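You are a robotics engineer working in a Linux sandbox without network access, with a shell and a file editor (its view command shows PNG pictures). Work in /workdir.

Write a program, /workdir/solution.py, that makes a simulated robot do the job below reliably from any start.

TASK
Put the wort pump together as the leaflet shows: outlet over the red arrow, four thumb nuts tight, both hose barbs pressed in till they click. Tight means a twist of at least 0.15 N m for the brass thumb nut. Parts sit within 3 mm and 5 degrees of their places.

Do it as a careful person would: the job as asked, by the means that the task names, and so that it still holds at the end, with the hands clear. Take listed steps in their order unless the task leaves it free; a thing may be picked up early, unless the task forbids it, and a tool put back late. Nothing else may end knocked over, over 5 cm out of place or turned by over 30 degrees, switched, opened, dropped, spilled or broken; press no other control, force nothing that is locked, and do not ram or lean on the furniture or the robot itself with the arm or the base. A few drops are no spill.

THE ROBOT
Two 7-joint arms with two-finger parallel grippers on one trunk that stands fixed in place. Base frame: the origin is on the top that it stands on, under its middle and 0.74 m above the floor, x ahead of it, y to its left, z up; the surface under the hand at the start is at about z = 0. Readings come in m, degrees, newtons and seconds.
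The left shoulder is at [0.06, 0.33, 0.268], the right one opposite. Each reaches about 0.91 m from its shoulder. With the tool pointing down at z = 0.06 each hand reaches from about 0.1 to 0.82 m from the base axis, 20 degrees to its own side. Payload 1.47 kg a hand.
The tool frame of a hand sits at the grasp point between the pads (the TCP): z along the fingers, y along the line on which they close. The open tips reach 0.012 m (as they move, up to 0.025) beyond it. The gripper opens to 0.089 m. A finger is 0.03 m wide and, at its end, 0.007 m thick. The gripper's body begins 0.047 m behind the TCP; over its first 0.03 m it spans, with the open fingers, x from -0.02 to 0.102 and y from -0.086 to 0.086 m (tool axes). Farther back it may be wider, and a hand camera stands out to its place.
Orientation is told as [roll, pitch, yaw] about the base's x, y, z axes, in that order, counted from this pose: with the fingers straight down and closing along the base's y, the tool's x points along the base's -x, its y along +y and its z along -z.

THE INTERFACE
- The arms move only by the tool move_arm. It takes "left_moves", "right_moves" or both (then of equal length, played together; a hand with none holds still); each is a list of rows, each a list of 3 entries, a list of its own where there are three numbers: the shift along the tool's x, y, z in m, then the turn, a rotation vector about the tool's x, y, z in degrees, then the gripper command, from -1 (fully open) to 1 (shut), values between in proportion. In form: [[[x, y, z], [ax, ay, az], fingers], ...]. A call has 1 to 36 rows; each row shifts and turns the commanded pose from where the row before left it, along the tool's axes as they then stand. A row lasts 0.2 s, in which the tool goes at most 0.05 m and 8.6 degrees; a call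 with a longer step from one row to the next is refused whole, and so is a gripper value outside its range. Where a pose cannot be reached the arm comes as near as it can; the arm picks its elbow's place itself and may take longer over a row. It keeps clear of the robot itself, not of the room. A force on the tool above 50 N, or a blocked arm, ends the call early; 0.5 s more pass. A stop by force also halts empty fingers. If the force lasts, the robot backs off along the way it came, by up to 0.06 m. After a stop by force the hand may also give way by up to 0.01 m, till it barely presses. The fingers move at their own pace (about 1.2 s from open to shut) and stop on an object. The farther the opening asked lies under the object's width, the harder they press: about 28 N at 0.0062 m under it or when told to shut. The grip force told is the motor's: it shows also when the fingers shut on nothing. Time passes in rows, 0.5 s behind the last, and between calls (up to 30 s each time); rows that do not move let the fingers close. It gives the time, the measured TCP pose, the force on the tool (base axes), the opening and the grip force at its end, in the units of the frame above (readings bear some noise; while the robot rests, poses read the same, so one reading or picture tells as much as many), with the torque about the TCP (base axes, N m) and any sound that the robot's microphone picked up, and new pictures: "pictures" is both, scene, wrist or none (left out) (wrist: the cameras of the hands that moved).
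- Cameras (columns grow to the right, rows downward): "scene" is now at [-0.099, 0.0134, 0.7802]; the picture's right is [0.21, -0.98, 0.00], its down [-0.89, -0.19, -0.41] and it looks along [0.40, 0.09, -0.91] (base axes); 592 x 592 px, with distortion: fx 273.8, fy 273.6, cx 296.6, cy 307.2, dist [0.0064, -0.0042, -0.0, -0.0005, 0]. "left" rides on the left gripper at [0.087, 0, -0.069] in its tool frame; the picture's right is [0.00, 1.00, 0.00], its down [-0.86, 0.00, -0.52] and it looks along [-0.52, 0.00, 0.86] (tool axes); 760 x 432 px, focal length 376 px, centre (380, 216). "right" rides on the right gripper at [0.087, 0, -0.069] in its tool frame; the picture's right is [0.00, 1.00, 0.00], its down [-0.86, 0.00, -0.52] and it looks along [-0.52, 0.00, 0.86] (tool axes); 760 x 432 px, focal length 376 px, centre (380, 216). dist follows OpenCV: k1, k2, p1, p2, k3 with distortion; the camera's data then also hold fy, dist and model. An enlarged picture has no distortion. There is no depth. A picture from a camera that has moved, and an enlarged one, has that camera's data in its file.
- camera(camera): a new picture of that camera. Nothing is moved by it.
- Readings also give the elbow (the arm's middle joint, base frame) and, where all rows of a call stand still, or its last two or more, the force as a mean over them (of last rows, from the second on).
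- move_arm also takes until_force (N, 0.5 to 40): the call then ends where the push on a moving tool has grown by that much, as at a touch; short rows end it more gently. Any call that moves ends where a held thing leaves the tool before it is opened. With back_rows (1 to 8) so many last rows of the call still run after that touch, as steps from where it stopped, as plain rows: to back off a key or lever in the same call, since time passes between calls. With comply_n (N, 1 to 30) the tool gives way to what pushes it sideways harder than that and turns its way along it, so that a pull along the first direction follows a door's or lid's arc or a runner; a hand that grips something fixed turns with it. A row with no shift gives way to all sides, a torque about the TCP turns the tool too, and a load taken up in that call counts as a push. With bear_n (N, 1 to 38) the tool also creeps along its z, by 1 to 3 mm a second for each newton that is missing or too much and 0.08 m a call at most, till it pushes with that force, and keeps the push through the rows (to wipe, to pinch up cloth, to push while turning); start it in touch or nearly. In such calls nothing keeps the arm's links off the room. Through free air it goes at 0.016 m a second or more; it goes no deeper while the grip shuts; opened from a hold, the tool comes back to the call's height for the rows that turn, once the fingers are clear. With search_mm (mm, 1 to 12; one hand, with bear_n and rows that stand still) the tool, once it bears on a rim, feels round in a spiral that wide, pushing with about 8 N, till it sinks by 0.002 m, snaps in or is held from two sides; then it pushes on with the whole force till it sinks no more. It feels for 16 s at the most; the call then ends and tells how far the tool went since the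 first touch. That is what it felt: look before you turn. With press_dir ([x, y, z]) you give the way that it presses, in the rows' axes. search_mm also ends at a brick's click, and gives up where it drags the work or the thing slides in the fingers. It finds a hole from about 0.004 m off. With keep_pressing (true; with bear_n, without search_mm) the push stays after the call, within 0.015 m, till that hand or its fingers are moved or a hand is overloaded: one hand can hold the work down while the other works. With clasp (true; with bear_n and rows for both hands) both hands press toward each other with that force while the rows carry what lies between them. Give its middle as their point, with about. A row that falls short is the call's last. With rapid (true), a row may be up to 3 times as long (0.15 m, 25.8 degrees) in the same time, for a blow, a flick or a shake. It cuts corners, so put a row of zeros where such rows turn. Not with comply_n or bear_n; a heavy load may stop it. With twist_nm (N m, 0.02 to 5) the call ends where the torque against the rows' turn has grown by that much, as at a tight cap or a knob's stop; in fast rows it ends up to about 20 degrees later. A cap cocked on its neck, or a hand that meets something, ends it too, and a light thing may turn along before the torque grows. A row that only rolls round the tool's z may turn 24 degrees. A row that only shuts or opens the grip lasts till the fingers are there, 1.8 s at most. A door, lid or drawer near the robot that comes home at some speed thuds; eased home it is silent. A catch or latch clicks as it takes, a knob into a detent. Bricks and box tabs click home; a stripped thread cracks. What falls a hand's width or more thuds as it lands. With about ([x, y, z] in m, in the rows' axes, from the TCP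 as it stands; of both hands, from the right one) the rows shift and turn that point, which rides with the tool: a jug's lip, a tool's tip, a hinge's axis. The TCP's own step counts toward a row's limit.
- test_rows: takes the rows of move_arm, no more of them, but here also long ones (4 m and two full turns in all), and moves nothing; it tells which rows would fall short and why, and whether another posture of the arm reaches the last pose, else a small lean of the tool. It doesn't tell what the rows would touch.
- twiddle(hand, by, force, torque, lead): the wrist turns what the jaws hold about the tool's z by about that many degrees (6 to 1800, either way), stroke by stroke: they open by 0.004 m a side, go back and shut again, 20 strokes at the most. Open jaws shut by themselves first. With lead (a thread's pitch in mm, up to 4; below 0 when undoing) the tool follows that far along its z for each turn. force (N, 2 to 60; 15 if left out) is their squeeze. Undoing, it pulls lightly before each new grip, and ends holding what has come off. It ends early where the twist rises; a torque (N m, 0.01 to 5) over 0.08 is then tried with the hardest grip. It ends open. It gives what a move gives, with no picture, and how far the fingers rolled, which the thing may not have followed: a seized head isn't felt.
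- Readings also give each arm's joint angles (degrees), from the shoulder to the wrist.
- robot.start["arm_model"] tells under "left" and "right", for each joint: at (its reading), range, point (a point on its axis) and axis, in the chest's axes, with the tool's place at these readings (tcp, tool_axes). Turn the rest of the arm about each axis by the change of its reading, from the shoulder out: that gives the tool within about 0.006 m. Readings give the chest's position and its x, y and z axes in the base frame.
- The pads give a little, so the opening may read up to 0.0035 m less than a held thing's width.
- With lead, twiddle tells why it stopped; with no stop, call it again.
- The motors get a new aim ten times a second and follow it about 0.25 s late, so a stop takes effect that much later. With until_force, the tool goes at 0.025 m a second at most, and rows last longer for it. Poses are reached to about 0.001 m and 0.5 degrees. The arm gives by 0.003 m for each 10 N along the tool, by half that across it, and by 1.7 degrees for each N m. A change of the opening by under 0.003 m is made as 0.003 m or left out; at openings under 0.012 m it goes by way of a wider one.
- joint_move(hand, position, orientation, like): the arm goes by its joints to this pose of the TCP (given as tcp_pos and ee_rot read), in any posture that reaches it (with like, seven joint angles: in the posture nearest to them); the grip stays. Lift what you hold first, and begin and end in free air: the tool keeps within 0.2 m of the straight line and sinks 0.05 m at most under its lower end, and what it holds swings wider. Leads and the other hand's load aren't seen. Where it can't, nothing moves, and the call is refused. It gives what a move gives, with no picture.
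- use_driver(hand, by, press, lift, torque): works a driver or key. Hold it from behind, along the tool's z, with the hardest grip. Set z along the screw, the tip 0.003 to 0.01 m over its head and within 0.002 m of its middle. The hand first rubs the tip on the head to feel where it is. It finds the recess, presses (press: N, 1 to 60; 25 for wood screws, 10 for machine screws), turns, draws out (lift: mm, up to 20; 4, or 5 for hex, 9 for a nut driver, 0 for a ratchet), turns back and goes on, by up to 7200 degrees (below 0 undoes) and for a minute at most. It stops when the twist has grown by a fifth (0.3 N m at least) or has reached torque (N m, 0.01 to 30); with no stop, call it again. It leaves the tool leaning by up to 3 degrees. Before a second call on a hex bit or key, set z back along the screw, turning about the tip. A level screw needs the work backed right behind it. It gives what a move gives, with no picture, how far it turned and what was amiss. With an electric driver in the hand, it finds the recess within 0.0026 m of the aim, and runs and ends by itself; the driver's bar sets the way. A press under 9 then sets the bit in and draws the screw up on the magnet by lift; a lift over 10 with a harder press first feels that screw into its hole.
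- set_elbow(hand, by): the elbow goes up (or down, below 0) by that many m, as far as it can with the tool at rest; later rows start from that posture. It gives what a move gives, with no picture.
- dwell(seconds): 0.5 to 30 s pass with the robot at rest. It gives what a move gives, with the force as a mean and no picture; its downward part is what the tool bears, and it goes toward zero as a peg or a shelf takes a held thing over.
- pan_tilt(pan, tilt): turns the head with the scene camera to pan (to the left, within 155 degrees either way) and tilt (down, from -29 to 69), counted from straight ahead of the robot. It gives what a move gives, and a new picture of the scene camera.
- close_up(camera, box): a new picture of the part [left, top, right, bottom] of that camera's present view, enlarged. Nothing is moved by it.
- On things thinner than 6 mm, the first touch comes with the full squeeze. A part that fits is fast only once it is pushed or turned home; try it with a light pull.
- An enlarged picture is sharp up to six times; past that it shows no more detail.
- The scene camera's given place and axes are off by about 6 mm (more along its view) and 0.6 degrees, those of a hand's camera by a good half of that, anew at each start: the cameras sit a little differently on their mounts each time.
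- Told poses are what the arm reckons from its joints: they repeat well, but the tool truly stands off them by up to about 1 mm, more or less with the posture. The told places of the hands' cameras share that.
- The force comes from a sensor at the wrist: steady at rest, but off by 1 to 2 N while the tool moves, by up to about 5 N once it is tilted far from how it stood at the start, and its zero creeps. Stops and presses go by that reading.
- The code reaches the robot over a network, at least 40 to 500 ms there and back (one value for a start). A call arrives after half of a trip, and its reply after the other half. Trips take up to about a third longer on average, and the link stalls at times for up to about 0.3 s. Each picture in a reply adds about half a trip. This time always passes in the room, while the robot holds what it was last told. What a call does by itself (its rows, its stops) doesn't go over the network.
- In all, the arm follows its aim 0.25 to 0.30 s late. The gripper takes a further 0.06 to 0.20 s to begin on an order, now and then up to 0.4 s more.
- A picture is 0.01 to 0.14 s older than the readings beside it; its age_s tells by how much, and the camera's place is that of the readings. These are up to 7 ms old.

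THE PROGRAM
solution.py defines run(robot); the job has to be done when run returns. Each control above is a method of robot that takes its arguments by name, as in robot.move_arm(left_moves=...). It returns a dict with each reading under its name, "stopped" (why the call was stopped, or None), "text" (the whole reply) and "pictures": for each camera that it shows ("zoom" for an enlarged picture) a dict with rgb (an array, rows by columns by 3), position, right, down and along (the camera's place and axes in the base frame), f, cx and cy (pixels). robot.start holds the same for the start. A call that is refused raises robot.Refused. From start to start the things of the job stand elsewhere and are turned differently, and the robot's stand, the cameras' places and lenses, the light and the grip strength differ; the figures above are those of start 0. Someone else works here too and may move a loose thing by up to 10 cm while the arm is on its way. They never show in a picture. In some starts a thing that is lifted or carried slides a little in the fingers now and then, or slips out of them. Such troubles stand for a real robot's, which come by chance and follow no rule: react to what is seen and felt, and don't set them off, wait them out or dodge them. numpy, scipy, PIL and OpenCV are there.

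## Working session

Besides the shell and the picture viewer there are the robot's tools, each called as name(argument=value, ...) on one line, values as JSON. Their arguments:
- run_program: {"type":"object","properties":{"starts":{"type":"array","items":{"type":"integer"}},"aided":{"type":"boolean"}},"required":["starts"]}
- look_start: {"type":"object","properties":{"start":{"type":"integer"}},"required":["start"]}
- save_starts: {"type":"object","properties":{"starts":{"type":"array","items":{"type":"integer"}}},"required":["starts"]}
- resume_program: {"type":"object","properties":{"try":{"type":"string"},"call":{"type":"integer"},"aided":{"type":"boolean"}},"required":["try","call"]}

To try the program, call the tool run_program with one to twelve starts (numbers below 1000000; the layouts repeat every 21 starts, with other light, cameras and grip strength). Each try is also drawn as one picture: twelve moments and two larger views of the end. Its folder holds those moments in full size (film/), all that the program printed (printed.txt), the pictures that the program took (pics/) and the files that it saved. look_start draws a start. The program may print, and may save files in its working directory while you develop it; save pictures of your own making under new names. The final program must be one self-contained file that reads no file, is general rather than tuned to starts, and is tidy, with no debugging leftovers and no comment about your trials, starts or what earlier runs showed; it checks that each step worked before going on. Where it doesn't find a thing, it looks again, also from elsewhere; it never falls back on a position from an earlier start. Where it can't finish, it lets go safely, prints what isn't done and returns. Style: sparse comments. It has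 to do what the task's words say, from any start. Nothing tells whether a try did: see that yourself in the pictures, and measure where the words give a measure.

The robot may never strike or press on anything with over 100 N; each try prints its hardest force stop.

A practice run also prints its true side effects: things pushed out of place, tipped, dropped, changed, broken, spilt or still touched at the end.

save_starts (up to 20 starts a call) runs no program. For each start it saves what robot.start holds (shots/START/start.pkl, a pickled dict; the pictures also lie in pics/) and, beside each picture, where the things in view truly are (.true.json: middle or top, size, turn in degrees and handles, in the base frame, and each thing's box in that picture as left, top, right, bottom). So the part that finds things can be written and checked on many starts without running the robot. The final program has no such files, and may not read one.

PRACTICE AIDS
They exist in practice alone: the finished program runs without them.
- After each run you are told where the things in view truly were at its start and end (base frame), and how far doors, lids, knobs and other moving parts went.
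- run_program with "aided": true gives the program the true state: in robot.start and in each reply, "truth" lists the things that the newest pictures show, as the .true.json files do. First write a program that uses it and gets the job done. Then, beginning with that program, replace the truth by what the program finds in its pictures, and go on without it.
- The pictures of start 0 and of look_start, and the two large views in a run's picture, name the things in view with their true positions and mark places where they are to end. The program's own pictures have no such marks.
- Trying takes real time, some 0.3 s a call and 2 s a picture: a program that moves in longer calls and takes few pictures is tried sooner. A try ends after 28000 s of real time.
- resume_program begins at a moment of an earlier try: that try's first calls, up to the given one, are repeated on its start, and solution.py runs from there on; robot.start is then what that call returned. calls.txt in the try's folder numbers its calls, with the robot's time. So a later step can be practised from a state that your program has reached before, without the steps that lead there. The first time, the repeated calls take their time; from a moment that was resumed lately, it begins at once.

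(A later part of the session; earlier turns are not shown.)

```bash
cd /workdir; cat src/40_vision.py src/45_detect.py
```

```text
# ---------------------------------------------------------------- pictures

BENCH_GREEN = np.array([-0.21, -0.22], np.float32)


class View:
    """A picture with its camera, and the things that are known to stand in its way."""

    def __init__(self, picture, mount=np.eye(4), blockers=()):
        self.blockers = list(blockers)
        self.rgb = np.ascontiguousarray(picture["rgb"][..., :3])
        u, _, vt = np.linalg.svd(np.stack([picture[k] for k in ("right", "down", "along")], 1))
        self.T = frame(u @ vt, picture["position"]) @ mount
        self.eye = self.T[:3, 3]
        self.f = float(picture["f"])
        self.centre = np.array([picture["cx"], picture["cy"]], float) - 0.5
        self.size = np.array(self.rgb.shape[1::-1])
        self.smooth = cv2.GaussianBlur(np.log(self.rgb.astype(np.float32) + 25), (0, 0), 0.9)
        self.grain = float(np.median(np.linalg.norm(np.diff(self.smooth[::4], axis=1), axis=2)))
        self.fields = {}

    def behind(self, solids):
        """The same view with more things in the way."""
        view = copy.copy(self)
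        view.blockers = self.blockers + list(solids)
        return view

    def project(self, points):
        q = (np.asarray(points) - self.eye) @ self.T[:3, :3]
        return self.centre + self.f * q[..., :2] / np.maximum(q[..., 2:], 1e-3)

    def rays(self, pixels):
        q = (np.asarray(pixels, float) - self.centre) / self.f
        return unit(np.concatenate([q, np.ones_like(q[..., :1])], -1) @ self.T[:3, :3].T)

    def hit(self, pixels, z):
        """Where the rays through these pixels meet the level plane at height z."""
        rays = self.rays(pixels)
        return self.eye + rays * (z - self.eye[2]) / np.minimum(rays[..., 2:], -1e-3)

    def contains(self, pixels, border=3):
        return ((pixels >= border) & (pixels < self.size - 1 - border)).all(-1)

    def scale(self, point):
        """Pixels per metre at this point."""
        return self.f / max((point - self.eye) @ self.T[:3, 2], 0.02)

    def shows(self, points, border=3):
        return self.contains(self.project(points), border) & ~hidden(self.blockers, self.eye, points)

    def outline(self, shape, T):
        """A shape's edge points that show, their pixels and normals, and what share of its edges they are."""
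        points, tangents = shape.edges(apply(inverse(T), self.eye))
        shown = self.shows(apply(T, points))
        points, tangents = points[shown], tangents[shown]
        pixels = self.project(apply(T, points))
        along = unit(self.project(apply(T, points + 1e-4 * tangents)) - pixels)
        return points, pixels, along[:, ::-1] * (1, -1), float(shown.mean())

    def nearest_edges(self, pixels, normals, radius):
        """The likeliest edge along each normal, with a weight from 0 to 1."""
        t = np.arange(-radius - 1, radius + 1.01, 0.5)
        grid = (pixels[:, None] + t[:, None] * normals[:, None]).astype(np.float32)
        strip = cv2.remap(self.smooth, grid[..., 0], grid[..., 1], cv2.INTER_CUBIC, borderMode=cv2.BORDER_REPLICATE)
        slope = np.linalg.norm(strip[:, 2:] - strip[:, :-2], axis=2)
        before, middle, after, t = slope[:, :-2], slope[:, 1:-1], slope[:, 2:], t[2:-2]
        peaks = (middle >= before) & (middle >= after)
        best = np.arange(len(pixels)), np.argmax(peaks * np.sqrt(middle) * np.exp(-(t / radius) ** 2), 1)
        a, b, c = before[best], middle[best], after[best]
        offset = t[best[1]] + 0.25 * np.clip((a - c) / (a - 2 * b + c - 1e-9), -2, 2)
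        weight = np.clip((b - 1.5 * self.grain - 0.008) / 0.05, 0, 1) * peaks[best] * self.contains(pixels)
        return pixels + offset[:, None] * normals, weight

    def field(self, step):
        """Edge strength times the doubled edge angle, as complex numbers, at one pixel for each step."""
        if step not in self.fields:
            small = cv2.resize(self.smooth, None, fx=1 / step, fy=1 / step, interpolation=cv2.INTER_AREA)
            gradient = cv2.Sobel(small, -1, 1, 0, scale=1 / 8) + 1j * cv2.Sobel(small, -1, 0, 1, scale=1 / 8)
            doubled = (gradient ** 2).sum(2)
            doubled /= np.abs(doubled) + (0.035 + 1.5 * self.grain) ** 2
            self.fields[step] = doubled.astype(np.complex64)
        return self.fields[step]


def align(view, shape, T, reach, plane=UP):
    """Slide the shape by up to reach within a plane to where its edges match best: (match, frame)."""
    middle = apply(T, shape.middle)
    scale = view.scale(middle)
    step = int(np.clip(round(scale * max(shape.radius / 40, 0.0005)), 1, 8))
    _, pixels, normals, shown = view.outline(shape, T)
    if len(pixels) < 15 or shown < 0.15:
        return 0.0, T
    r = int(reach * scale / step) + 1
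    field = np.pad(view.field(step), r + 1)
    cells = np.round((pixels + 0.5) / step - 0.5).astype(int) + 1
    total = np.zeros((2 * r + 1, 2 * r + 1), np.complex64)
    for (u, v), n in zip(cells, ((normals @ (1, -1j)) ** 2).astype(np.complex64)):
        total += n * field[v:v + 2 * r + 1, u:u + 2 * r + 1]
    v, u = np.unravel_index(np.argmax(total.real), total.shape)
    ray = view.rays(view.project(middle) + step * np.array([u - r, v - r]))
    moved = view.eye + ray * ((middle - view.eye) @ plane) / (ray @ plane)
    return float(total.real[v, u] / len(cells) * np.sqrt(shown)), shifted(T, moved - middle)


def adjust(shape, views, place, spread, radii, start=0):
    """Parameters x, of the given spread, for which the frames place(x) lay the shape on the views' edges.

    Also gives the share of the shape's edges that were found."""
    spread = np.asarray(spread, float)
    free = np.flatnonzero(spread)
    x, share = np.zeros(len(spread)) + start, 0.0
    slack = max(1.1, 0.00033 * views[0].scale(place(x)[0][:3, 3]))
    for radius in np.maximum(radii, 1.8 * slack):
        matches = []
        for view, T in zip(views, place(x)):
            points, pixels, normals, _ = view.outline(shape, T)
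            if len(points) < 12:
                return x, 0.0
            matches.append((points, normals, *view.nearest_edges(pixels, normals, radius)))
        weight = np.concatenate([m[3] for m in matches])

        def misses(y):
            return np.concatenate([((view.project(apply(T, points)) - hits) * normals).sum(1)
                                   for view, T, (points, normals, hits, _) in zip(views, place(y), matches)])

        miss = misses(x)
        J = np.stack([(misses(x + 0.01 * spread * (np.arange(len(x)) == i)) - miss) * 100 for i in free], 1)
        step = np.zeros(len(free))
        for softness in (2, 1.4, 1, 1):
            w = weight / (1 + ((miss + J @ step) / (softness * max(0.6, radius / 4))) ** 2) / 4
            step = np.linalg.solve(J.T @ (w[:, None] * J) + np.eye(len(free)),
                                   -J.T @ (w * miss) - x[free] / spread[free])
        x[free] += step * spread[free]
        share = float(np.mean(weight * (np.abs(miss + J @ step) < slack)))
    return x, share


def nudged(T, x, axes=np.eye(3), pivot=(0, 0, 0)):
    """The frame shifted by x[:3] and turned by x[3:] degrees about its pivot, both along the given axes."""
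    R = Rotation.from_rotvec(np.radians(axes @ x[3:6])).as_matrix()
    about = apply(T, pivot)
    return frame(R @ T[:3, :3], about + R @ (T[:3, 3] - about) + axes @ x[:3])


def fit(view, shape, T, spread, axes=np.eye(3), reach=0.0015):
    """Refine a frame on one view: (share of edges found, frame)."""
    pivot = shape.middle
    first = max(3.0, reach * view.scale(T[:3, 3]))
    radii = [first, first] + [max(2.5, first / k) for k in (1.6, 2.5, 4)] + [2]
    x, share = adjust(shape, [view], lambda y: [nudged(T, y, axes, pivot)], spread, radii)
    return share, nudged(T, x, axes, pivot)


def chroma(rgb):
    """Red and blue against green, as logarithms, with the camera's colour cast taken out by the bench's green."""
    logs = np.log(cv2.GaussianBlur(rgb.astype(np.float32), (0, 0), 1.0) + 6)
    colour = logs[..., ::2] - logs[..., 1:2]
    sample, bench = colour[::4, ::4].reshape(-1, 2), BENCH_GREEN
    for window in (0.15, 0.1, 0.07):
        near = sample[np.linalg.norm(sample - bench, axis=1) < window]
        if len(near) > 200:
            bench = np.median(near, 0)
    return colour - bench + BENCH_GREEN


def greenness(rgb):
    colour = chroma(rgb)
    return (colour.sum(2) < 0.6 * BENCH_GREEN.sum()) & (colour.max(2) < -0.06)


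def from_above(views, cell=0.005, extent=1.2):
    """Table points on a grid, and for each whether a view shows green there (1), something else (0) or nothing."""
    ticks = np.arange(-extent, extent, cell)
    grid = np.stack([*np.meshgrid(ticks, ticks, indexing="ij"), np.zeros((len(ticks),) * 2)], -1)
    green = np.full(grid.shape[:2], np.nan)
    for view in views:
        pixels = view.project(grid)
        inside = view.contains(pixels)
        u, v = np.round(pixels[inside]).astype(int).T
        green[inside] = np.fmax(green[inside], greenness(view.rgb)[v, u])
    return grid, green


def find_bench(view):
    """The bench's frame: origin in the middle of its edge at the wall, x toward the wall."""
    grid, green = from_above([view])
    mask = cv2.morphologyEx((green == 1).astype(np.uint8), cv2.MORPH_OPEN, np.ones((4, 4), np.uint8))
    _, labels, stats, centres = cv2.connectedComponentsWithStats(mask)
    main = 1 + np.argmax(stats[1:, 4])
    keep = [i for i in range(1, len(stats))
            if stats[i, 4] > 40 and np.linalg.norm(centres[i] - centres[main]) < 150]
    points = grid[np.isin(labels, keep)][::3]
    best = None
    for yaw in np.arange(-90, 90, 0.5):
        local = points @ yawed(yaw)
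        low, high = np.percentile(local[:, :2], (0.1, 99.9), axis=0)
        cost = np.maximum(high - low - BENCH, 0).sum() * 3 + (high - low).sum()
        if best is None or cost < best[0]:
            best = cost, frame(yawed(yaw), yawed(yaw) @ (high[0], (low[1] + high[1]) / 2, 0))
    return best[1]


def find_leaflet(view, bench):
    """The leaflet's frame: origin in the middle of its foot, z up along its face, x into it."""
    green = cv2.GaussianBlur(greenness(view.rgb).astype(np.float32), (0, 0), 0.8)
    half, lean = LEAFLET_WIDTH / 2, turn((0, 1, 0), LEAFLET_LEAN)
    along, up = np.linspace(-half, half, 40), np.linspace(0.01, 0.14, 10)
    rim = np.vstack([np.c_[0 * along, along, 0 * along], np.c_[0 * up, 0 * up + half, up],
                     np.c_[0 * up, 0 * up - half, up]])
    outward = np.repeat([(0, 0, -1), (0, 1, 0), (0, -1, 0)], (40, 10, 10), 0) * 0.007
    offsets = np.stack(np.meshgrid(np.arange(-0.36, -0.1, 0.005), np.arange(-0.4, 0.4, 0.005), [0.0]), -1)
    offsets = apply(bench, offsets.reshape(-1, 3))
    best = None
    for yaw in np.arange(-16, 17, 2):
        R = bench[:3, :3] @ yawed(yaw) @ lean
        score = 0
        for sign in (1, -1):
            pixels = view.project(offsets[:, None] + (rim + sign * outward) @ R.T).astype(np.float32)
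            score = score + sign * cv2.remap(green, pixels[..., 0], pixels[..., 1], cv2.INTER_LINEAR).sum(1)
        if best is None or score.max() > best[0]:
            best = score.max(), frame(R, offsets[np.argmax(score)])
    return best[1]


# ---------------------------------------------------------------- finding parts

ON_SIDE, UPSIDE_DOWN = turn((0, 1, 0), 90), turn((0, 1, 0), 180)
BOARD_TOP = 0.028

# kind: colour, least share of that colour, least edge match, height in the parts board, radius on which it lies
LOOKS = {
    "motor": ("blue", 0.1, 0.28, None, None),
    "board": ("wood", 0.5, 0.3, None, None),
    "housing": ("dark", 0.4, 0.35, None, None),
    "cover": ("white", 0.4, 0.42, None, None),
    "impeller": ("orange", 0.45, 0.35, None, None),
    "seal": ("red", 0.12, 0.45, 0.036, None),
    "red barb": ("red", 0.6, 0.2, None, 0.011),
    "blue barb": ("blue", 0.6, 0.2, None, 0.011),
    "nut": ("yellow", 0.25, 0.5, None, 0.0112),
    "washer": ("green", 0.35, 0.55, 0.036, None),
    "sleeve": ("white", 0.3, 0.5, None, 0.007),
    "shaft": ("white", 0.12, 0.25, 0.004, 0.004),
}


def colour_masks(view):
    """For each colour, masks of the pixels that have it, the strictest first."""
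    red, blue = np.moveaxis(chroma(view.rgb), 2, 0)
    green = greenness(view.rgb)
    light = view.smooth[..., 1] - np.median(view.smooth[..., 1][green] if green.any() else view.smooth[..., 1])
    plain = (np.abs(red) < 0.13) & (np.abs(blue) < 0.22) & ~green
    yellow = (red > -0.14) & (red + blue < -0.42) & (blue < -0.45)
    glare = (view.rgb[..., :2].min(2) > 215) & (blue < red - 0.02)
    depth = cv2.GaussianBlur(red + blue, (0, 0), 1.2)
    window = 2 * int(np.clip(0.008 * view.scale(view.hit(view.size / 2, 0)), 3, 60)) + 1
    usual = cv2.medianBlur(np.clip(128 + 128 * depth[::4, ::4], 0, 255).astype(np.uint8), window) / 128 - 1
    return {
        "blue": [(blue - red > 0.4) & (blue > 0.12)],
        "red": [(red > 0.45) & (red + blue > 0.25)],
        "orange": [(red > r) & (blue < b) & (red + blue < 0.15) for r, b in ((0.25, -0.42), (0.12, -0.22))],
        "yellow": [yellow, yellow | glare | (red > -0.05) & (red + blue < -0.25)],
        "wood": [(red > 0.06) & (red < 0.4) & (blue < -0.12) & (blue > -0.6)],
        "green": [green & (depth < cv2.resize(usual, tuple(view.size)) - 0.08)],
        "white": [plain & (light > -0.45), plain & (light > 0.1)],
        "dark": [~green & (np.abs(red) < 0.25) & (np.abs(blue) < 0.25) & (light < -0.3)],
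    }


def silhouette(view, solids):
    mask = np.zeros(view.rgb.shape[:2], np.uint8)
    for solid in solids:
        cv2.fillConvexPoly(mask, cv2.convexHull(np.round(view.project(solid.corners())).astype(np.int32)), 1)
    return mask > 0


def resting_poses(kind, on_board, fallen):
    """How a part may rest: (axes, height of its origin, range of yaws that look different)."""
    shape, (stowed, side) = SHAPES[kind], LOOKS[kind][3:]
    floor = BOARD_TOP if on_board else 0.0
    upright = (np.eye(3), floor, min(shape.symmetry, 180 if kind in ("motor", "board") else 360))
    lying = [(ON_SIDE, floor + side, 180 if kind in ("sleeve", "shaft") else 360)] if side else []
    if stowed:
        poses = [(np.eye(3), stowed, 0)] if on_board else []
        return poses + (lying or [upright]) if fallen else poses
    if on_board and not fallen:
        return []
    if "barb" in kind:
        return lying + [upright] * fallen
    if fallen and kind in ("nut", "impeller", "cover"):
        lying.append((UPSIDE_DOWN, floor + shape.height, shape.symmetry))
    return [upright] + lying * fallen


def yaw_spread(shape, T):
    """The spread of a fit in which a part stays on what it rests on."""
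    turns = shape.symmetry or abs(T[2, 2]) < 0.9
    return 0.003, 0.003, 0, 0, 0, 4.0 if turns else 0


def overlap(view, part, mask):
    """How well a part's silhouette and the mask around it cover each other, from 0 to 1."""
    extent = max(np.linalg.norm(solid.corners() - part.middle, axis=1).max() for solid in part.solids())
    ticks = np.linspace(-1.2, 1.2, 60) * extent * view.scale(part.middle)
    pixels = view.project(part.middle) + np.stack(np.meshgrid(ticks, ticks), -1).reshape(-1, 2)
    u, v = np.round(pixels[view.shows(view.hit(pixels, part.middle[2]))]).astype(int).T
    patches = cv2.morphologyEx(mask.astype(np.uint8), cv2.MORPH_CLOSE, np.ones((5, 5), np.uint8))
    contours = cv2.findContours(patches, cv2.RETR_EXTERNAL, cv2.CHAIN_APPROX_SIMPLE)[0]
    patch, inside = cv2.drawContours(patches, contours, -1, 1, -1)[v, u] > 0, silhouette(view, part.solids())[v, u]
    return (patch & inside).sum() / max((patch | inside).sum(), 1)


def distinct(trials, count):
    """The best of the (match, frame) trials, leaving out those that are turned much like a better one."""
    kept = []
    for match, T in sorted(trials, key=lambda trial: -trial[0]):
        if len(kept) < count and all(angle_between(T, other) > 14 for _, other in kept):
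            kept.append((match, T))
    return kept


def match_at(view, kind, mask, pixel, poses):
    """The part, in one of the poses, that best matches the edges and the mask near this pixel; or None."""
    shape, trials, options = SHAPES[kind], [], []
    least_share, least_match = LOOKS[kind][1:3]
    for R, z, yaws in poses:
        middle = (R @ shape.middle)[2]
        at = view.hit(pixel, z + (0.01 if kind == "motor" else middle)) * (1, 1, 0) + UP * (z + middle)
        trials += [align(view, shape, posed(kind, yawed(yaw) @ R, at), 0.9 * max(shape.radius, shape.height / 2))
                   for yaw in np.arange(0, max(yaws, 1), 6 if shape.radius > 0.03 else 12)]
    for match, T in distinct(trials, 6):
        if match < 0.5 * least_match:
            break
        part = Part(kind, fit(view, shape, T, yaw_spread(shape, T), reach=0.05 * shape.radius + 0.001)[1])
        match, shown = align(view, shape, part.T, 0)[0], view.outline(shape, part.T)[3]
        inside = silhouette(view, part.solids())
        around = grown(inside, 0.25 * shape.radius * view.scale(part.middle) + 2) & ~grown(inside, 1)
        if match < least_match or shown < 0.25 or not inside.any() or not around.any():
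            continue
        share, spill = mask[inside].mean(), mask[around].mean()
        part.score = match * min(1.0, (share - spill) / (1.5 * least_share))
        if share > max(least_share * shown, 1.7 * spill):
            options.append(part)
    return max(options, key=lambda part: part.score * overlap(view, part, mask) ** 2, default=None)


def on_bench(bench, point):
    x, y, _ = apply(inverse(bench), point)
    return -BENCH[0] - 0.01 < x < 0.01 and abs(y) < BENCH[1] / 2 + 0.01


def grown(mask, pixels):
    return cv2.dilate(mask.astype(np.uint8), np.ones((2 * int(pixels) + 1,) * 2, np.uint8)) > 0


def blobs_of(view, mask, radius, least=0.15):
    """The middles of the patches in a mask that could be a part of this radius."""
    mask = cv2.morphologyEx(mask.astype(np.uint8), cv2.MORPH_CLOSE, np.ones((3, 3), np.uint8))
    _, _, stats, centres = cv2.connectedComponentsWithStats(mask)
    return [centres[i] for i in 1 + np.argsort(-stats[1:, 4])[:60]
            if least < stats[i, 4] / (view.scale(view.hit(centres[i], 0.02)) * radius) ** 2 < 16]


def detect(view, kinds, bench, known=(), fallen=()):
    """The parts of these kinds that show in a view, the best matches first. Fallen kinds may lie otherwise."""
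    masks, candidates, found = colour_masks(view), [], []
    board = next((p for p in known if p.kind == "board"), None)
    taken = silhouette(view, [s for p in known if p is not board for s in p.solids()])
    free = ~grown(taken, 0.003 * view.scale(view.hit(view.size / 2, 0)))
    view = view.behind(s for p in known for s in p.solids())
    for kind, mask in [(k, m & free) for k in kinds for m in masks[LOOKS[k][0]]]:
        for pixel in blobs_of(view, mask, SHAPES[kind].radius):
            spot = view.hit(pixel, 0.035)
            done = any(p.kind == kind and inside[tuple(pixel[::-1].astype(int))] for p, inside in candidates)
            if done or not on_bench(bench, spot) or not view.shows(spot[None])[0]:
                continue
            on_board = board is not None and board.solids()[0].distance(spot * (1, 1, 0)) < 0.001
            part = match_at(view, kind, mask, pixel, resting_poses(kind, on_board, kind in fallen))
            if part:
                candidates.append((part, silhouette(view, part.solids())))
    for part, inside in sorted(candidates, key=lambda candidate: -candidate[0].score):
        if not any((inside & other).sum() > 0.5 * min(inside.sum(), other.sum()) for _, other in found):
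            found.append((part, inside))
    return [part for part, _ in found]


def traces_of(view, kind, bench, known):
    """Places, on the bench or on the known parts, that have the colour and about the size of a part of this kind."""
    colour, radius, places = LOOKS[kind][0], SHAPES[kind].radius, []
    alike = silhouette(view, [s for part in known if LOOKS[part.kind][0] == colour for s in part.solids(0.003)])
    mask = colour_masks(view)[colour][0] & ~grown(alike, 0.003 * view.scale(view.hit(view.size / 2, 0)))
    supports = [s for part in known for s in part.solids()] + [TABLE]
    for pixel in blobs_of(view, mask, radius, 0.5):
        line = np.array([view.hit(pixel, z) for z in np.arange(0.15, 0, -0.003)])
        place = line[np.argmax(gap_to_solids(line[:, None], np.zeros(1), supports) < 0.007)]
        label = colour == "red" and any(p.kind == "motor" and p.solids()[0].distance(place) < 0.009 for p in known)
        if on_bench(bench, place) and view.shows(place[None])[0] and not label:
            places.append(place)
    return places


def meeting_point(views, pixels, near):
    across = [np.eye(3) - np.outer(ray, ray) for ray in (view.rays(pixel) for view, pixel in zip(views, pixels))]
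    return np.linalg.solve(sum(across) + 1e-3 * np.eye(3), sum(A @ v.eye for A, v in zip(across, views)) + 1e-3 * near)


def attitudes(kind):
    """Axes in which a part may have come to rest on uneven ground."""
    symmetry = SHAPES[kind].symmetry
    for tilt in range(0, 46 if symmetry else 91 if kind in REVERSIBLE else 181, 15):
        for towards in np.linspace(0, 360, max(1, round(24 * np.sin(np.radians(tilt)))), endpoint=False):
            yield from (yawed(towards) @ turn((0, 1, 0), tilt) @ yawed(yaw) for yaw in range(0, symmetry or 1, 12))


def settled(kind, T):
    """The frame, with a round part's y axis level, and moved to a way of resting if it is near to one."""
    part, axis = Part(kind, T), T[:3, 2]
    if not part.shape.symmetry:
        axis = -axis if kind in REVERSIBLE and axis[2] < 0 else axis
        T = posed(kind, yawed(heading(axis)) @ turn((0, 1, 0), np.degrees(np.arccos(axis[2]))), part.middle)
    for R, z, _ in resting_poses(kind, False, True) + resting_poses(kind, True, True):
        rest = posed(kind, yawed(heading(T[:3, 1]) - 90) @ R, part.middle)
        if angle_between(rest, T) < 6 and abs(rest[2, 3] - z) < 0.002:
            return shifted(rest, (z - rest[2, 3]) * UP)
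    return T


def triangulate(views, kind, near):
    """The frame of a part that lies anyhow near a point, from views from several sides; or None."""
    shape, trials = SHAPES[kind], []
    size = max(shape.radius, shape.height / 2)
    masks = [colour_masks(view)[LOOKS[kind][0]][0] for view in views]
    blobs = [min(blobs_of(view, mask, shape.radius, 0.5), default=None,
                 key=lambda pixel: np.linalg.norm(pixel - view.project(near))) for view, mask in zip(views, masks)]
    starts = [near]
    if sum(blob is not None for blob in blobs) > 1:
        starts.append(meeting_point(*zip(*[pair for pair in zip(views, blobs) if pair[1] is not None]), near))
    if np.linalg.norm(starts[-1] - near) < size:
        starts = starts[-1:]
    for start, R in [(start, R) for start in starts for R in attitudes(kind)]:
        slid = [align(view, shape, posed(kind, R, start), min(size, 0.012) + 0.003, view.T[:3, 2]) for view in views]
        middle = meeting_point(views, [view.project(apply(T, shape.middle)) for view, (_, T) in zip(views, slid)], start)
        trials.append((sum(match for match, _ in slid), posed(kind, R, middle)))

    def refined(T):
        first, spread = 0.12 * size * views[0].scale(near) + 4, (0.004, 0.004, 0.004, 8, 8, 8)
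        x, share = adjust(shape, views, lambda y: [nudged(T, y, pivot=shape.middle)] * len(views), spread,
                          [first, first, first / 1.5, first / 2.5, 2.5, 2])
        part = Part(kind, nudged(T, x, pivot=shape.middle))
        match = np.mean([align(view, shape, part.T, 0.0005)[0] for view in views])
        cover = np.mean([overlap(view, part, mask) for view, mask in zip(views, masks)])
        return match * (0.1 + cover) ** 2, match + 0.35 * cover, share, part

    best = max((refined(T) for _, T in distinct(trials, 12)), key=lambda option: option[0])
    depth = 0.15 * size * unit(sum(view.eye - best[3].middle for view in views))
    options = [best] + [refined(shifted(best[3].T, k * depth)) for k in (1, -1)]
    _, likeness, share, part = max(options, key=lambda option: option[0])
    dbg("located", kind, round(likeness, 2), round(share, 2), part.middle.round(4), round(part.tilt), round(heading(part.T[:3, 2])))
    for view in views: keep(view, shape, part.T, f"locate{views.index(view)}")
    return settled(kind, part.T) if likeness > 0.6 and share > 0.3 and part.bottom > -0.003 else None
```

```bash
cd /workdir; cat src/50_rig.py
```

```text
# ---------------------------------------------------------------- the robot

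SWIVELS = (0, -35, 35)
CARRY_STEP, CARRY_TURN = 0.025, 7.0


class Setback(Exception):
    """A step did not work; it may be tried again."""


class NoWay(Setback):
    """No route was found, and the arm has not moved."""


def grip_for(opening):
    return float(np.interp(opening, (0, 0.0079, 0.022, 0.0446, 0.067, FULL_OPEN), (1, 0.8, 0.5, 0, -0.5, -1)))


class Hand:
    def __init__(self, name, start):
        self.name = name
        self.arm = Arm(start["arm_model"][name], np.array(start["chest position"]))
        self.focal = start["pictures"][name]["f"]
        self.picture_size = np.array(start["pictures"][name]["rgb"].shape[1::-1])
        self.aim = None
        self.opening = FULL_OPEN
        self.mount = np.eye(4)
        self.calibrated = False
        self.load = None
        self.hold = None


class Rig:
    """Motion and cameras, with the obstacles that are known so far."""

    def __init__(self, robot):
        self.robot, self.state = robot, robot.start
        self.hands = [Hand(name, robot.start) for name in HANDS]
        for hand in self.hands:
            hand.aim = self.pose(hand)
        self.room, self.parts, self.clutter = [], [], 0.15
        self.fallen, self.astray = set(), {}
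        self.head_mount = np.eye(4)
        self.dead_ends, self.clicks = [], 0
        self.variety, self.random = 0.0, np.random.default_rng(0)

    def call(self, control, **arguments):
        reply = getattr(self.robot, control)(**arguments)
        if "left_tcp_pos" in reply:
            self.state = reply
            self.clicks += "snap" in reply["text"] or "click" in reply["text"]
        return reply

    def read(self, hand, what):
        return np.array(self.state[f"{hand.name}_{what}"], float)

    def pose(self, hand):
        R = Rotation.from_euler("xyz", self.read(hand, "ee_rot"), degrees=True).as_matrix()
        return frame(R @ FINGERS_DOWN, self.read(hand, "tcp_pos"))

    def joints(self, hand):
        return self.read(hand, "joint angles")

    def width(self, hand):
        return float(self.read(hand, "width"))

    def other(self, hand):
        return self.hands[hand is self.hands[0]]

    def solids(self, exact=None):
        """All obstacles, with a margin beside the loose parts except the one named exact."""
        solids = self.room + CAMERA_MAST
        for part in self.parts:
            margin = 0.002 * (part.seat is None and part is not exact)
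            solids += [solid.at(shifted(part.T, -margin * UP), margin) for solid in part.shape.solids]
        return solids

    @contextmanager
    def without(self, part):
        parts, self.parts = self.parts, [other for other in self.parts if other is not part]
        try:
            yield
        finally:
            self.parts = parts

    def count(self, kind):
        return sum(part.kind == kind for part in self.parts)

    def miss(self, part):
        """Note that a part is not where it was, and has to be looked for near there."""
        self.parts = [other for other in self.parts if other is not part]
        if self.count(part.kind) < COUNTS[part.kind]:
            self.fallen.add(part.kind)
            self.astray[part.kind] = part.middle, self.count(part.kind) + 1

    def balls(self, hand):
        """The hand as it is now; the last ball stands for what it holds."""
        balls = hand_balls(max(self.width(hand), hand.opening))
        if hand.load:
            shape = hand.load.shape
            middle = apply(hand.hold.T, shape.middle)
            balls = np.vstack([balls, [*middle, np.hypot(1.6 * shape.radius, shape.height / 2)]])
        return balls

    def body(self, hand, q=None):
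        return arm_balls(hand.arm, self.joints(hand)[None] if q is None else q, self.balls(hand))

    # ---- moves

    def play(self, hand, rows, goal, **options):
        """Run rows that lead to the goal frame."""
        reply = self.call("move_arm", **{hand.name + "_moves": rows}, **options)
        now = self.pose(hand)
        lost = np.linalg.norm(now[:3, 3] - goal[:3, 3]) > 0.0025 or angle_between(now, goal) > 1.2
        hand.aim = now if reply["stopped"] or lost or "bear_n" in options else goal
        return reply

    def line(self, hand, goal=None, opening=None, step=0.035, **options):
        """Move the tool straight to the goal frame."""
        goal = hand.aim if goal is None else goal
        hand.opening = hand.opening if opening is None else min(opening, FULL_OPEN)
        shift = goal[:3, 3] - hand.aim[:3, 3]
        spin = Rotation.from_matrix(goal[:3, :3] @ hand.aim[:3, :3].T).as_rotvec()
        count = int(np.clip(np.ceil(max(np.linalg.norm(shift) / step, np.degrees(np.linalg.norm(spin)) / 7)), 1, 36))
        rows = []
        for i in range(count):
            R = Rotation.from_rotvec(spin * i / count).as_matrix() @ hand.aim[:3, :3]
            rows.append([(R.T @ shift / count).tolist(), np.degrees(R.T @ spin / count).tolist(), grip_for(hand.opening)])
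        return self.play(hand, rows, goal, **options)

    def glide(self, hand, goal, step, touch=0.0):
        """A move in which nothing should be touched, unless within that much of the goal."""
        stopped = self.line(hand, goal, step=step, until_force=7)["stopped"]
        self.check_load(hand)
        if np.linalg.norm(self.pose(hand)[:3, 3] - goal[:3, 3]) > (touch if stopped else 0.004):
            self.dead_ends.append(goal)
            raise Setback(f"the {hand.name} hand did not get where it should")

    def rise(self, hand):
        self.line(hand, shifted(hand.aim, 0.04 * UP), step=0.01)
        self.line(hand, shifted(hand.aim, 0.03 * UP))

    def holds(self, hand, width):
        return width - 0.0048 < self.width(hand) < width + 0.0018 and self.read(hand, "finger_force") > 8

    def check_load(self, hand):
        """Make sure that the hand still holds its part."""
        if hand.load and not self.holds(hand, hand.hold.width):
            self.call("dwell", seconds=0.5)
            if not self.holds(hand, hand.hold.width):
                part, hand.load.T = hand.load, self.pose(hand) @ hand.hold.T
                hand.load = hand.hold = None
                self.miss(part)
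                raise Setback(f"the {part.kind} has left the {hand.name} hand")

    def gaps(self, hand):
        """A function that gives for each posture the gaps around the arm, and its height above the clutter."""
        balls, solids, other = self.balls(hand), self.solids() + [TABLE], self.body(self.other(hand))

        def measure(q):
            centres, radii = self.body(hand, q)
            return np.c_[(*arm_gaps(hand.arm, q, balls, solids, other),
                          (centres[..., 2] - radii)[:, 6:].min(1) - self.clutter)]

        return measure

    def swing(self, hand, q, splits=2):
        start = self.joints(hand)
        T = hand.arm.forward(q)[2][0]
        angles = Rotation.from_matrix(T[:3, :3] @ FINGERS_DOWN).as_euler("xyz", degrees=True)
        try:
            reply = self.call("joint_move", hand=hand.name, position=T[:3, 3].tolist(),
                              orientation=angles.tolist(), like=q.tolist())
        except self.robot.Refused as why:
            if not splits:
                self.dead_ends.append(T)
                raise Setback(f"the {hand.name} arm refused a move: {why}")
            self.swing(hand, (start + q) / 2, splits - 1)
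            return self.swing(hand, q, splits - 1)
        hand.aim = self.pose(hand) if reply["stopped"] else T
        self.check_load(hand)
        if reply["stopped"]:
            raise Setback(f"the {hand.name} arm stopped: {reply['stopped']}")

    def carry(self, hand, q):
        """Take a load gently along the way of a joint move, by rows, where the arm can keep to that way."""
        arm, start = hand.arm, self.joints(hand)
        shares = np.linspace(0, 1, 40)
        tools = arm.forward(start + shares[:, None] * (q - start))[2]
        along = np.cumsum([0] + [max(np.linalg.norm((B - A)[:3, 3]) / CARRY_STEP, angle_between(A, B) / CARRY_TURN)
                                 for A, B in zip(tools, tools[1:])])
        shares = np.interp(np.linspace(0, along[-1], int(along[-1]) + 2), along, shares)[1:]
        planned = start + shares[:, None] * (q - start)
        tools, postures, rows = arm.forward(planned)[2], [start[None]], []
        for before, tool in zip([hand.aim, *tools], tools):
            posture, reached = arm.solve(tool[None], postures[-1])
            move = inverse(before) @ tool
            if not reached[0] or angle_between(before, tool) > 8.5:
                return
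            postures.append(posture)
            rows.append([move[:3, 3].tolist(), Rotation.from_matrix(move[:3, :3]).as_rotvec(degrees=True).tolist(), 1])
        gaps = self.gaps(hand)
        if len(rows) <= 36 and (gaps(np.vstack(postures[1:])) > np.minimum(gaps(planned), 0.025) - 0.006).all():
            stopped = self.play(hand, rows, tools[-1])["stopped"]
            self.check_load(hand)
            if stopped:
                raise Setback(f"the {hand.name} arm stopped: {stopped}")

    def travel(self, hand, q, then=()):
        """Go to a posture by way of free air, with the other arm out of the way of it and of those after it."""
        postures = [*np.linspace(self.joints(hand), q, 6)[1:], *then]
        self.make_way(hand, postures, 0.09)
        route = self.route(hand, q, (0.025,))
        if route is None:
            self.make_way(hand, postures, 0.3)
        self.follow(hand, q, route)

    def route(self, hand, q, rooms):
        routes = (find_route(hand.arm, self.joints(hand), q, self.gaps(hand), room, self.random) for room in rooms)
        return next((route for route in routes if route), None)

    def follow(self, hand, q, route=None):
        if np.abs(q - self.joints(hand)).max() < 1:
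            return
        route = route or self.route(hand, q, (0.025, 0.015, 0.008))
        if route is None:
            self.dead_ends.append(hand.arm.forward(q)[2][0])
            raise NoWay(f"no free way for the {hand.name} arm")
        for stop in route:
            start = self.joints(hand)
            change = np.abs(stop - start)
            pieces = change.max() // 50 if hand.load else change[:6].max() // 70
            for posture in np.linspace(start, stop, int(pieces) + 2)[1:]:
                if hand.load:
                    self.carry(hand, posture)
                if not hand.load or np.abs(posture - self.joints(hand)).max() > 5 or self.off(hand, posture):
                    self.swing(hand, posture)

    def off(self, hand, q):
        tool = hand.arm.forward(q)[2][0]
        return np.linalg.norm((tool - hand.aim)[:3, 3]) > 0.002 or angle_between(tool, hand.aim) > 1

    def rests(self, hand):
        """Folded postures high above the bench, turned to various sides, that keep clear of the room."""
        q = np.array([(hand.arm.sense * turned, -45, 0, 115, 0, 110, 0) for turned in range(-120, 121, 15)], float)
        q[:, 6] = np.clip(self.joints(hand)[6], -120, 120)
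        centres, radii = self.body(hand, q)
        return q[gap_to_solids(centres[:, 6:], radii[6:], self.room + CAMERA_MAST) > 0.035]

    def park(self, hand):
        rests = self.rests(hand)
        self.follow(hand, rests[np.argmin(np.abs(rests[:, 0]))])

    def make_way(self, hand, postures, room):
        """Turn the idle arm away, if it leaves less than this room around these postures of the working one."""
        idle = self.other(hand)
        centres, radii = self.body(hand, np.array(postures))
        options = np.vstack([self.joints(idle), self.rests(idle)])
        bodies, other_radii = self.body(idle, options)
        gaps = np.array([gap_between(centres, radii, b[None, 5:], other_radii[5:]).min() for b in bodies])
        if gaps[0] > min(room, gaps.max() - 0.005):
            return
        present = gap_between(bodies, other_radii, *self.body(hand))
        merit = np.minimum(gaps, room + 0.03) - 1e-4 * np.abs(options[:, 0]) - (present < 0.02)
        self.follow(idle, options[1 + np.argmax(merit[1:])])

    def leeway(self, hand, q, balls, solids):
        """For each posture the room around the links, that around the hand, and the degrees left to the joints."""
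        centres, radii = self.body(self.other(hand))
        column = centres[:, :5], radii[:5] + (0, 0, 0, 0.005, 0.025)
        slack = np.c_[q - hand.arm.low, hand.arm.high - q, q[:, 3] - 18].min(1)
        return (*(gaps.min(1) for gaps in arm_gaps(hand.arm, q, balls, solids, column)), slack)

    def reach(self, hand, tools, balls, rise=0.0, back=0.0, exact=None):
        """For each tool frame, the merit of the best way to it, and the postures at that way's start and end.

        The way comes along the tool for the length back, and then straight down by rise."""
        tools, arm = np.asarray(tools), hand.arm
        merits, ways = np.full(len(tools), -np.inf), np.zeros((len(tools), 2, 7))
        solids = self.solids(exact) + [TABLE]
        above = frame(p=UP * rise) @ tools
        behind = above @ frame(p=(0, 0, -back))
        free = np.linalg.norm(tools[:, :2, 3] - arm.base[:2], axis=1) < 1.0
        for stage in (tools, above, (above + behind) / 2):
            free &= gap_to_solids(placed_balls(stage, balls), balls[:, 3], solids) > 0
        index, upper = arm.postures(behind[free], SWIVELS) if free.any() else ([], None)
        if not len(index):
            return merits, ways
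        index = np.flatnonzero(free)[index]
        lower, reached = arm.solve(tools[index], upper)
        links, fingers, slack = np.min([self.leeway(hand, q, balls, solids) for q in (upper, lower)], 0)
        merit = (10 * np.minimum(links, 0.04) + 30 * np.minimum(fingers, 0.008) + 0.012 * np.minimum(slack, 20)
                 - 0.002 * np.abs(upper[:, 2]) - 0.0006 * np.abs(upper - self.joints(hand)).max(1)
                 + self.variety * self.random.uniform(-1, 1, len(upper)))
        for end in self.dead_ends:
            merit -= [0.4 * any(np.linalg.norm((T - end)[:3, 3]) < 0.035 and angle_between(T, end) < 20
                                for T in (tools[k], behind[k])) for k in index]
        for k in np.flatnonzero(reached & (links > 0.006) & (fingers > -0.0003) & (slack > 4)):
            if merit[k] > merits[index[k]]:
                merits[index[k]], ways[index[k]] = merit[k], (upper[k], lower[k])
        return merits, ways

    # ---- cameras

    def blockers(self, hand=None):
        """What may stand between the bench and a hand's camera, or the head's."""
        things = self.room + CAMERA_MAST[:-1]
        for each in self.hands:
            centres, radii = self.body(each)
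            count = 6 if each is hand else len(radii)
            things.append(Balls(centres[0, :count], radii[:count]))
        if hand:
            things += finger_solids(self.pose(hand), self.width(hand))
        return things

    def viewpoints(self, hand, target, distance, leans, points):
        """Ways to aim a hand's camera at a target, the better the more of the points show: merits, postures, tools."""
        tools = np.array([frame(R, target - R @ (CAMERA_AT + distance * CAMERA_LOOK))
                          for lean in leans for R in (tool_axes(yaw, lean) for yaw in range(0, 360, 15))])
        merits, ways = self.reach(hand, tools, self.balls(hand) + (0, 0, 0, 0.012))
        if np.isfinite(merits).sum() < 8 and distance < 0.3:
            return self.viewpoints(hand, target, distance + 0.045, leans, points)
        blockers = self.room + CAMERA_MAST[:-1] + [solid for part in self.parts for solid in part.solids()]
        blockers += [Balls(centres[0, :5], radii[:5]) for centres, radii in map(self.body, self.hands)]
        shown = np.array([np.isfinite(merit) and 1 - hidden(blockers, apply(tool, CAMERA_AT), points).mean()
                          for merit, tool in zip(merits, tools)], float)
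        good = shown > 0.5 * shown.max()
        return (merits + 2 * shown)[good], ways[good, 0], tools[good]

    def views_around(self, hand, target, span, viewpoints, count):
        """Enlarged pictures of a target from those of the viewpoints that lie far apart."""
        merits, postures, tools = viewpoints
        sights = tools[:, :3, :3] @ CAMERA_LOOK
        apart = (np.array([[angle_between(A, B) for A in tools] for B in tools]) / 2
                 + np.degrees(np.arccos(np.clip(sights @ sights.T, -1, 1))))
        chosen, views = [int(np.argmax(merits))], []
        while len(chosen) < min(count, len(tools)):
            nearest = apart[chosen].min(0)
            chosen.append(int(np.argmax(np.where(nearest > 1, nearest + 100 * merits, -np.inf))))
        for k in sorted(chosen, key=lambda k: postures[k, 6]):
            self.travel(hand, postures[k])
            views.append(self.look(hand, target, span))
        return views

    def look(self, hand, at=None, span=None):
        """A picture from a hand's camera, enlarged to show about span metres around a point if one is given."""
        if at is None:
            picture = self.call("camera", camera=hand.name)["pictures"][hand.name]
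            return View(picture, hand.mount, self.blockers(hand))
        size, across = hand.picture_size, np.array([0, 1.0, 0])
        camera = frame(np.c_[across, np.cross(CAMERA_LOOK, across), CAMERA_LOOK], CAMERA_AT)
        x, y, z = apply(inverse(self.pose(hand) @ camera @ hand.mount), at)
        z = max(z, 0.03)
        half = size / 2 / np.clip(size[1] * z / hand.focal / span, 1, 6)
        middle = np.clip(size / 2 + hand.focal * np.array([x, y]) / z, half, size - half)
        crop = [int(round(v)) for v in (*(middle - half), *(middle + half))]
        return View(self.call("close_up", camera=hand.name, box=crop)["pictures"]["zoom"], hand.mount,
                    self.blockers(hand))

    def look_from_head(self, whole, at, span):
        half = min(whole.size[0] / 2, span / 2 * whole.scale(at))
        middle = np.clip(whole.project(at), half, whole.size - half)
        crop = [int(round(v)) for v in (*(middle - half), *(middle + half))]
        return View(self.call("close_up", camera="scene", box=crop)["pictures"]["zoom"], self.head_mount,
                    self.blockers())

    def map_room(self, view, doubt):
        self.bench = find_bench(view)
        self.leaflet = find_leaflet(view, self.bench)
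        depth, half = BENCH[0], BENCH[1] / 2
        wall = box((0, -3, -1), (1, 3, 2), 0.018 + doubt)
        beside = [box((-depth, s * (half + 0.35) - 0.3, -1), (0, s * (half + 0.35) + 0.3, 0.24)) for s in (1, -1)]
        sheet = box((0, -LEAFLET_WIDTH / 2, -0.01), (0.1, LEAFLET_WIDTH / 2, LEAFLET_SLANT), 0.009 + doubt)
        self.room = [s.at(self.bench) for s in [wall] + beside] + [sheet.at(self.leaflet)]
```

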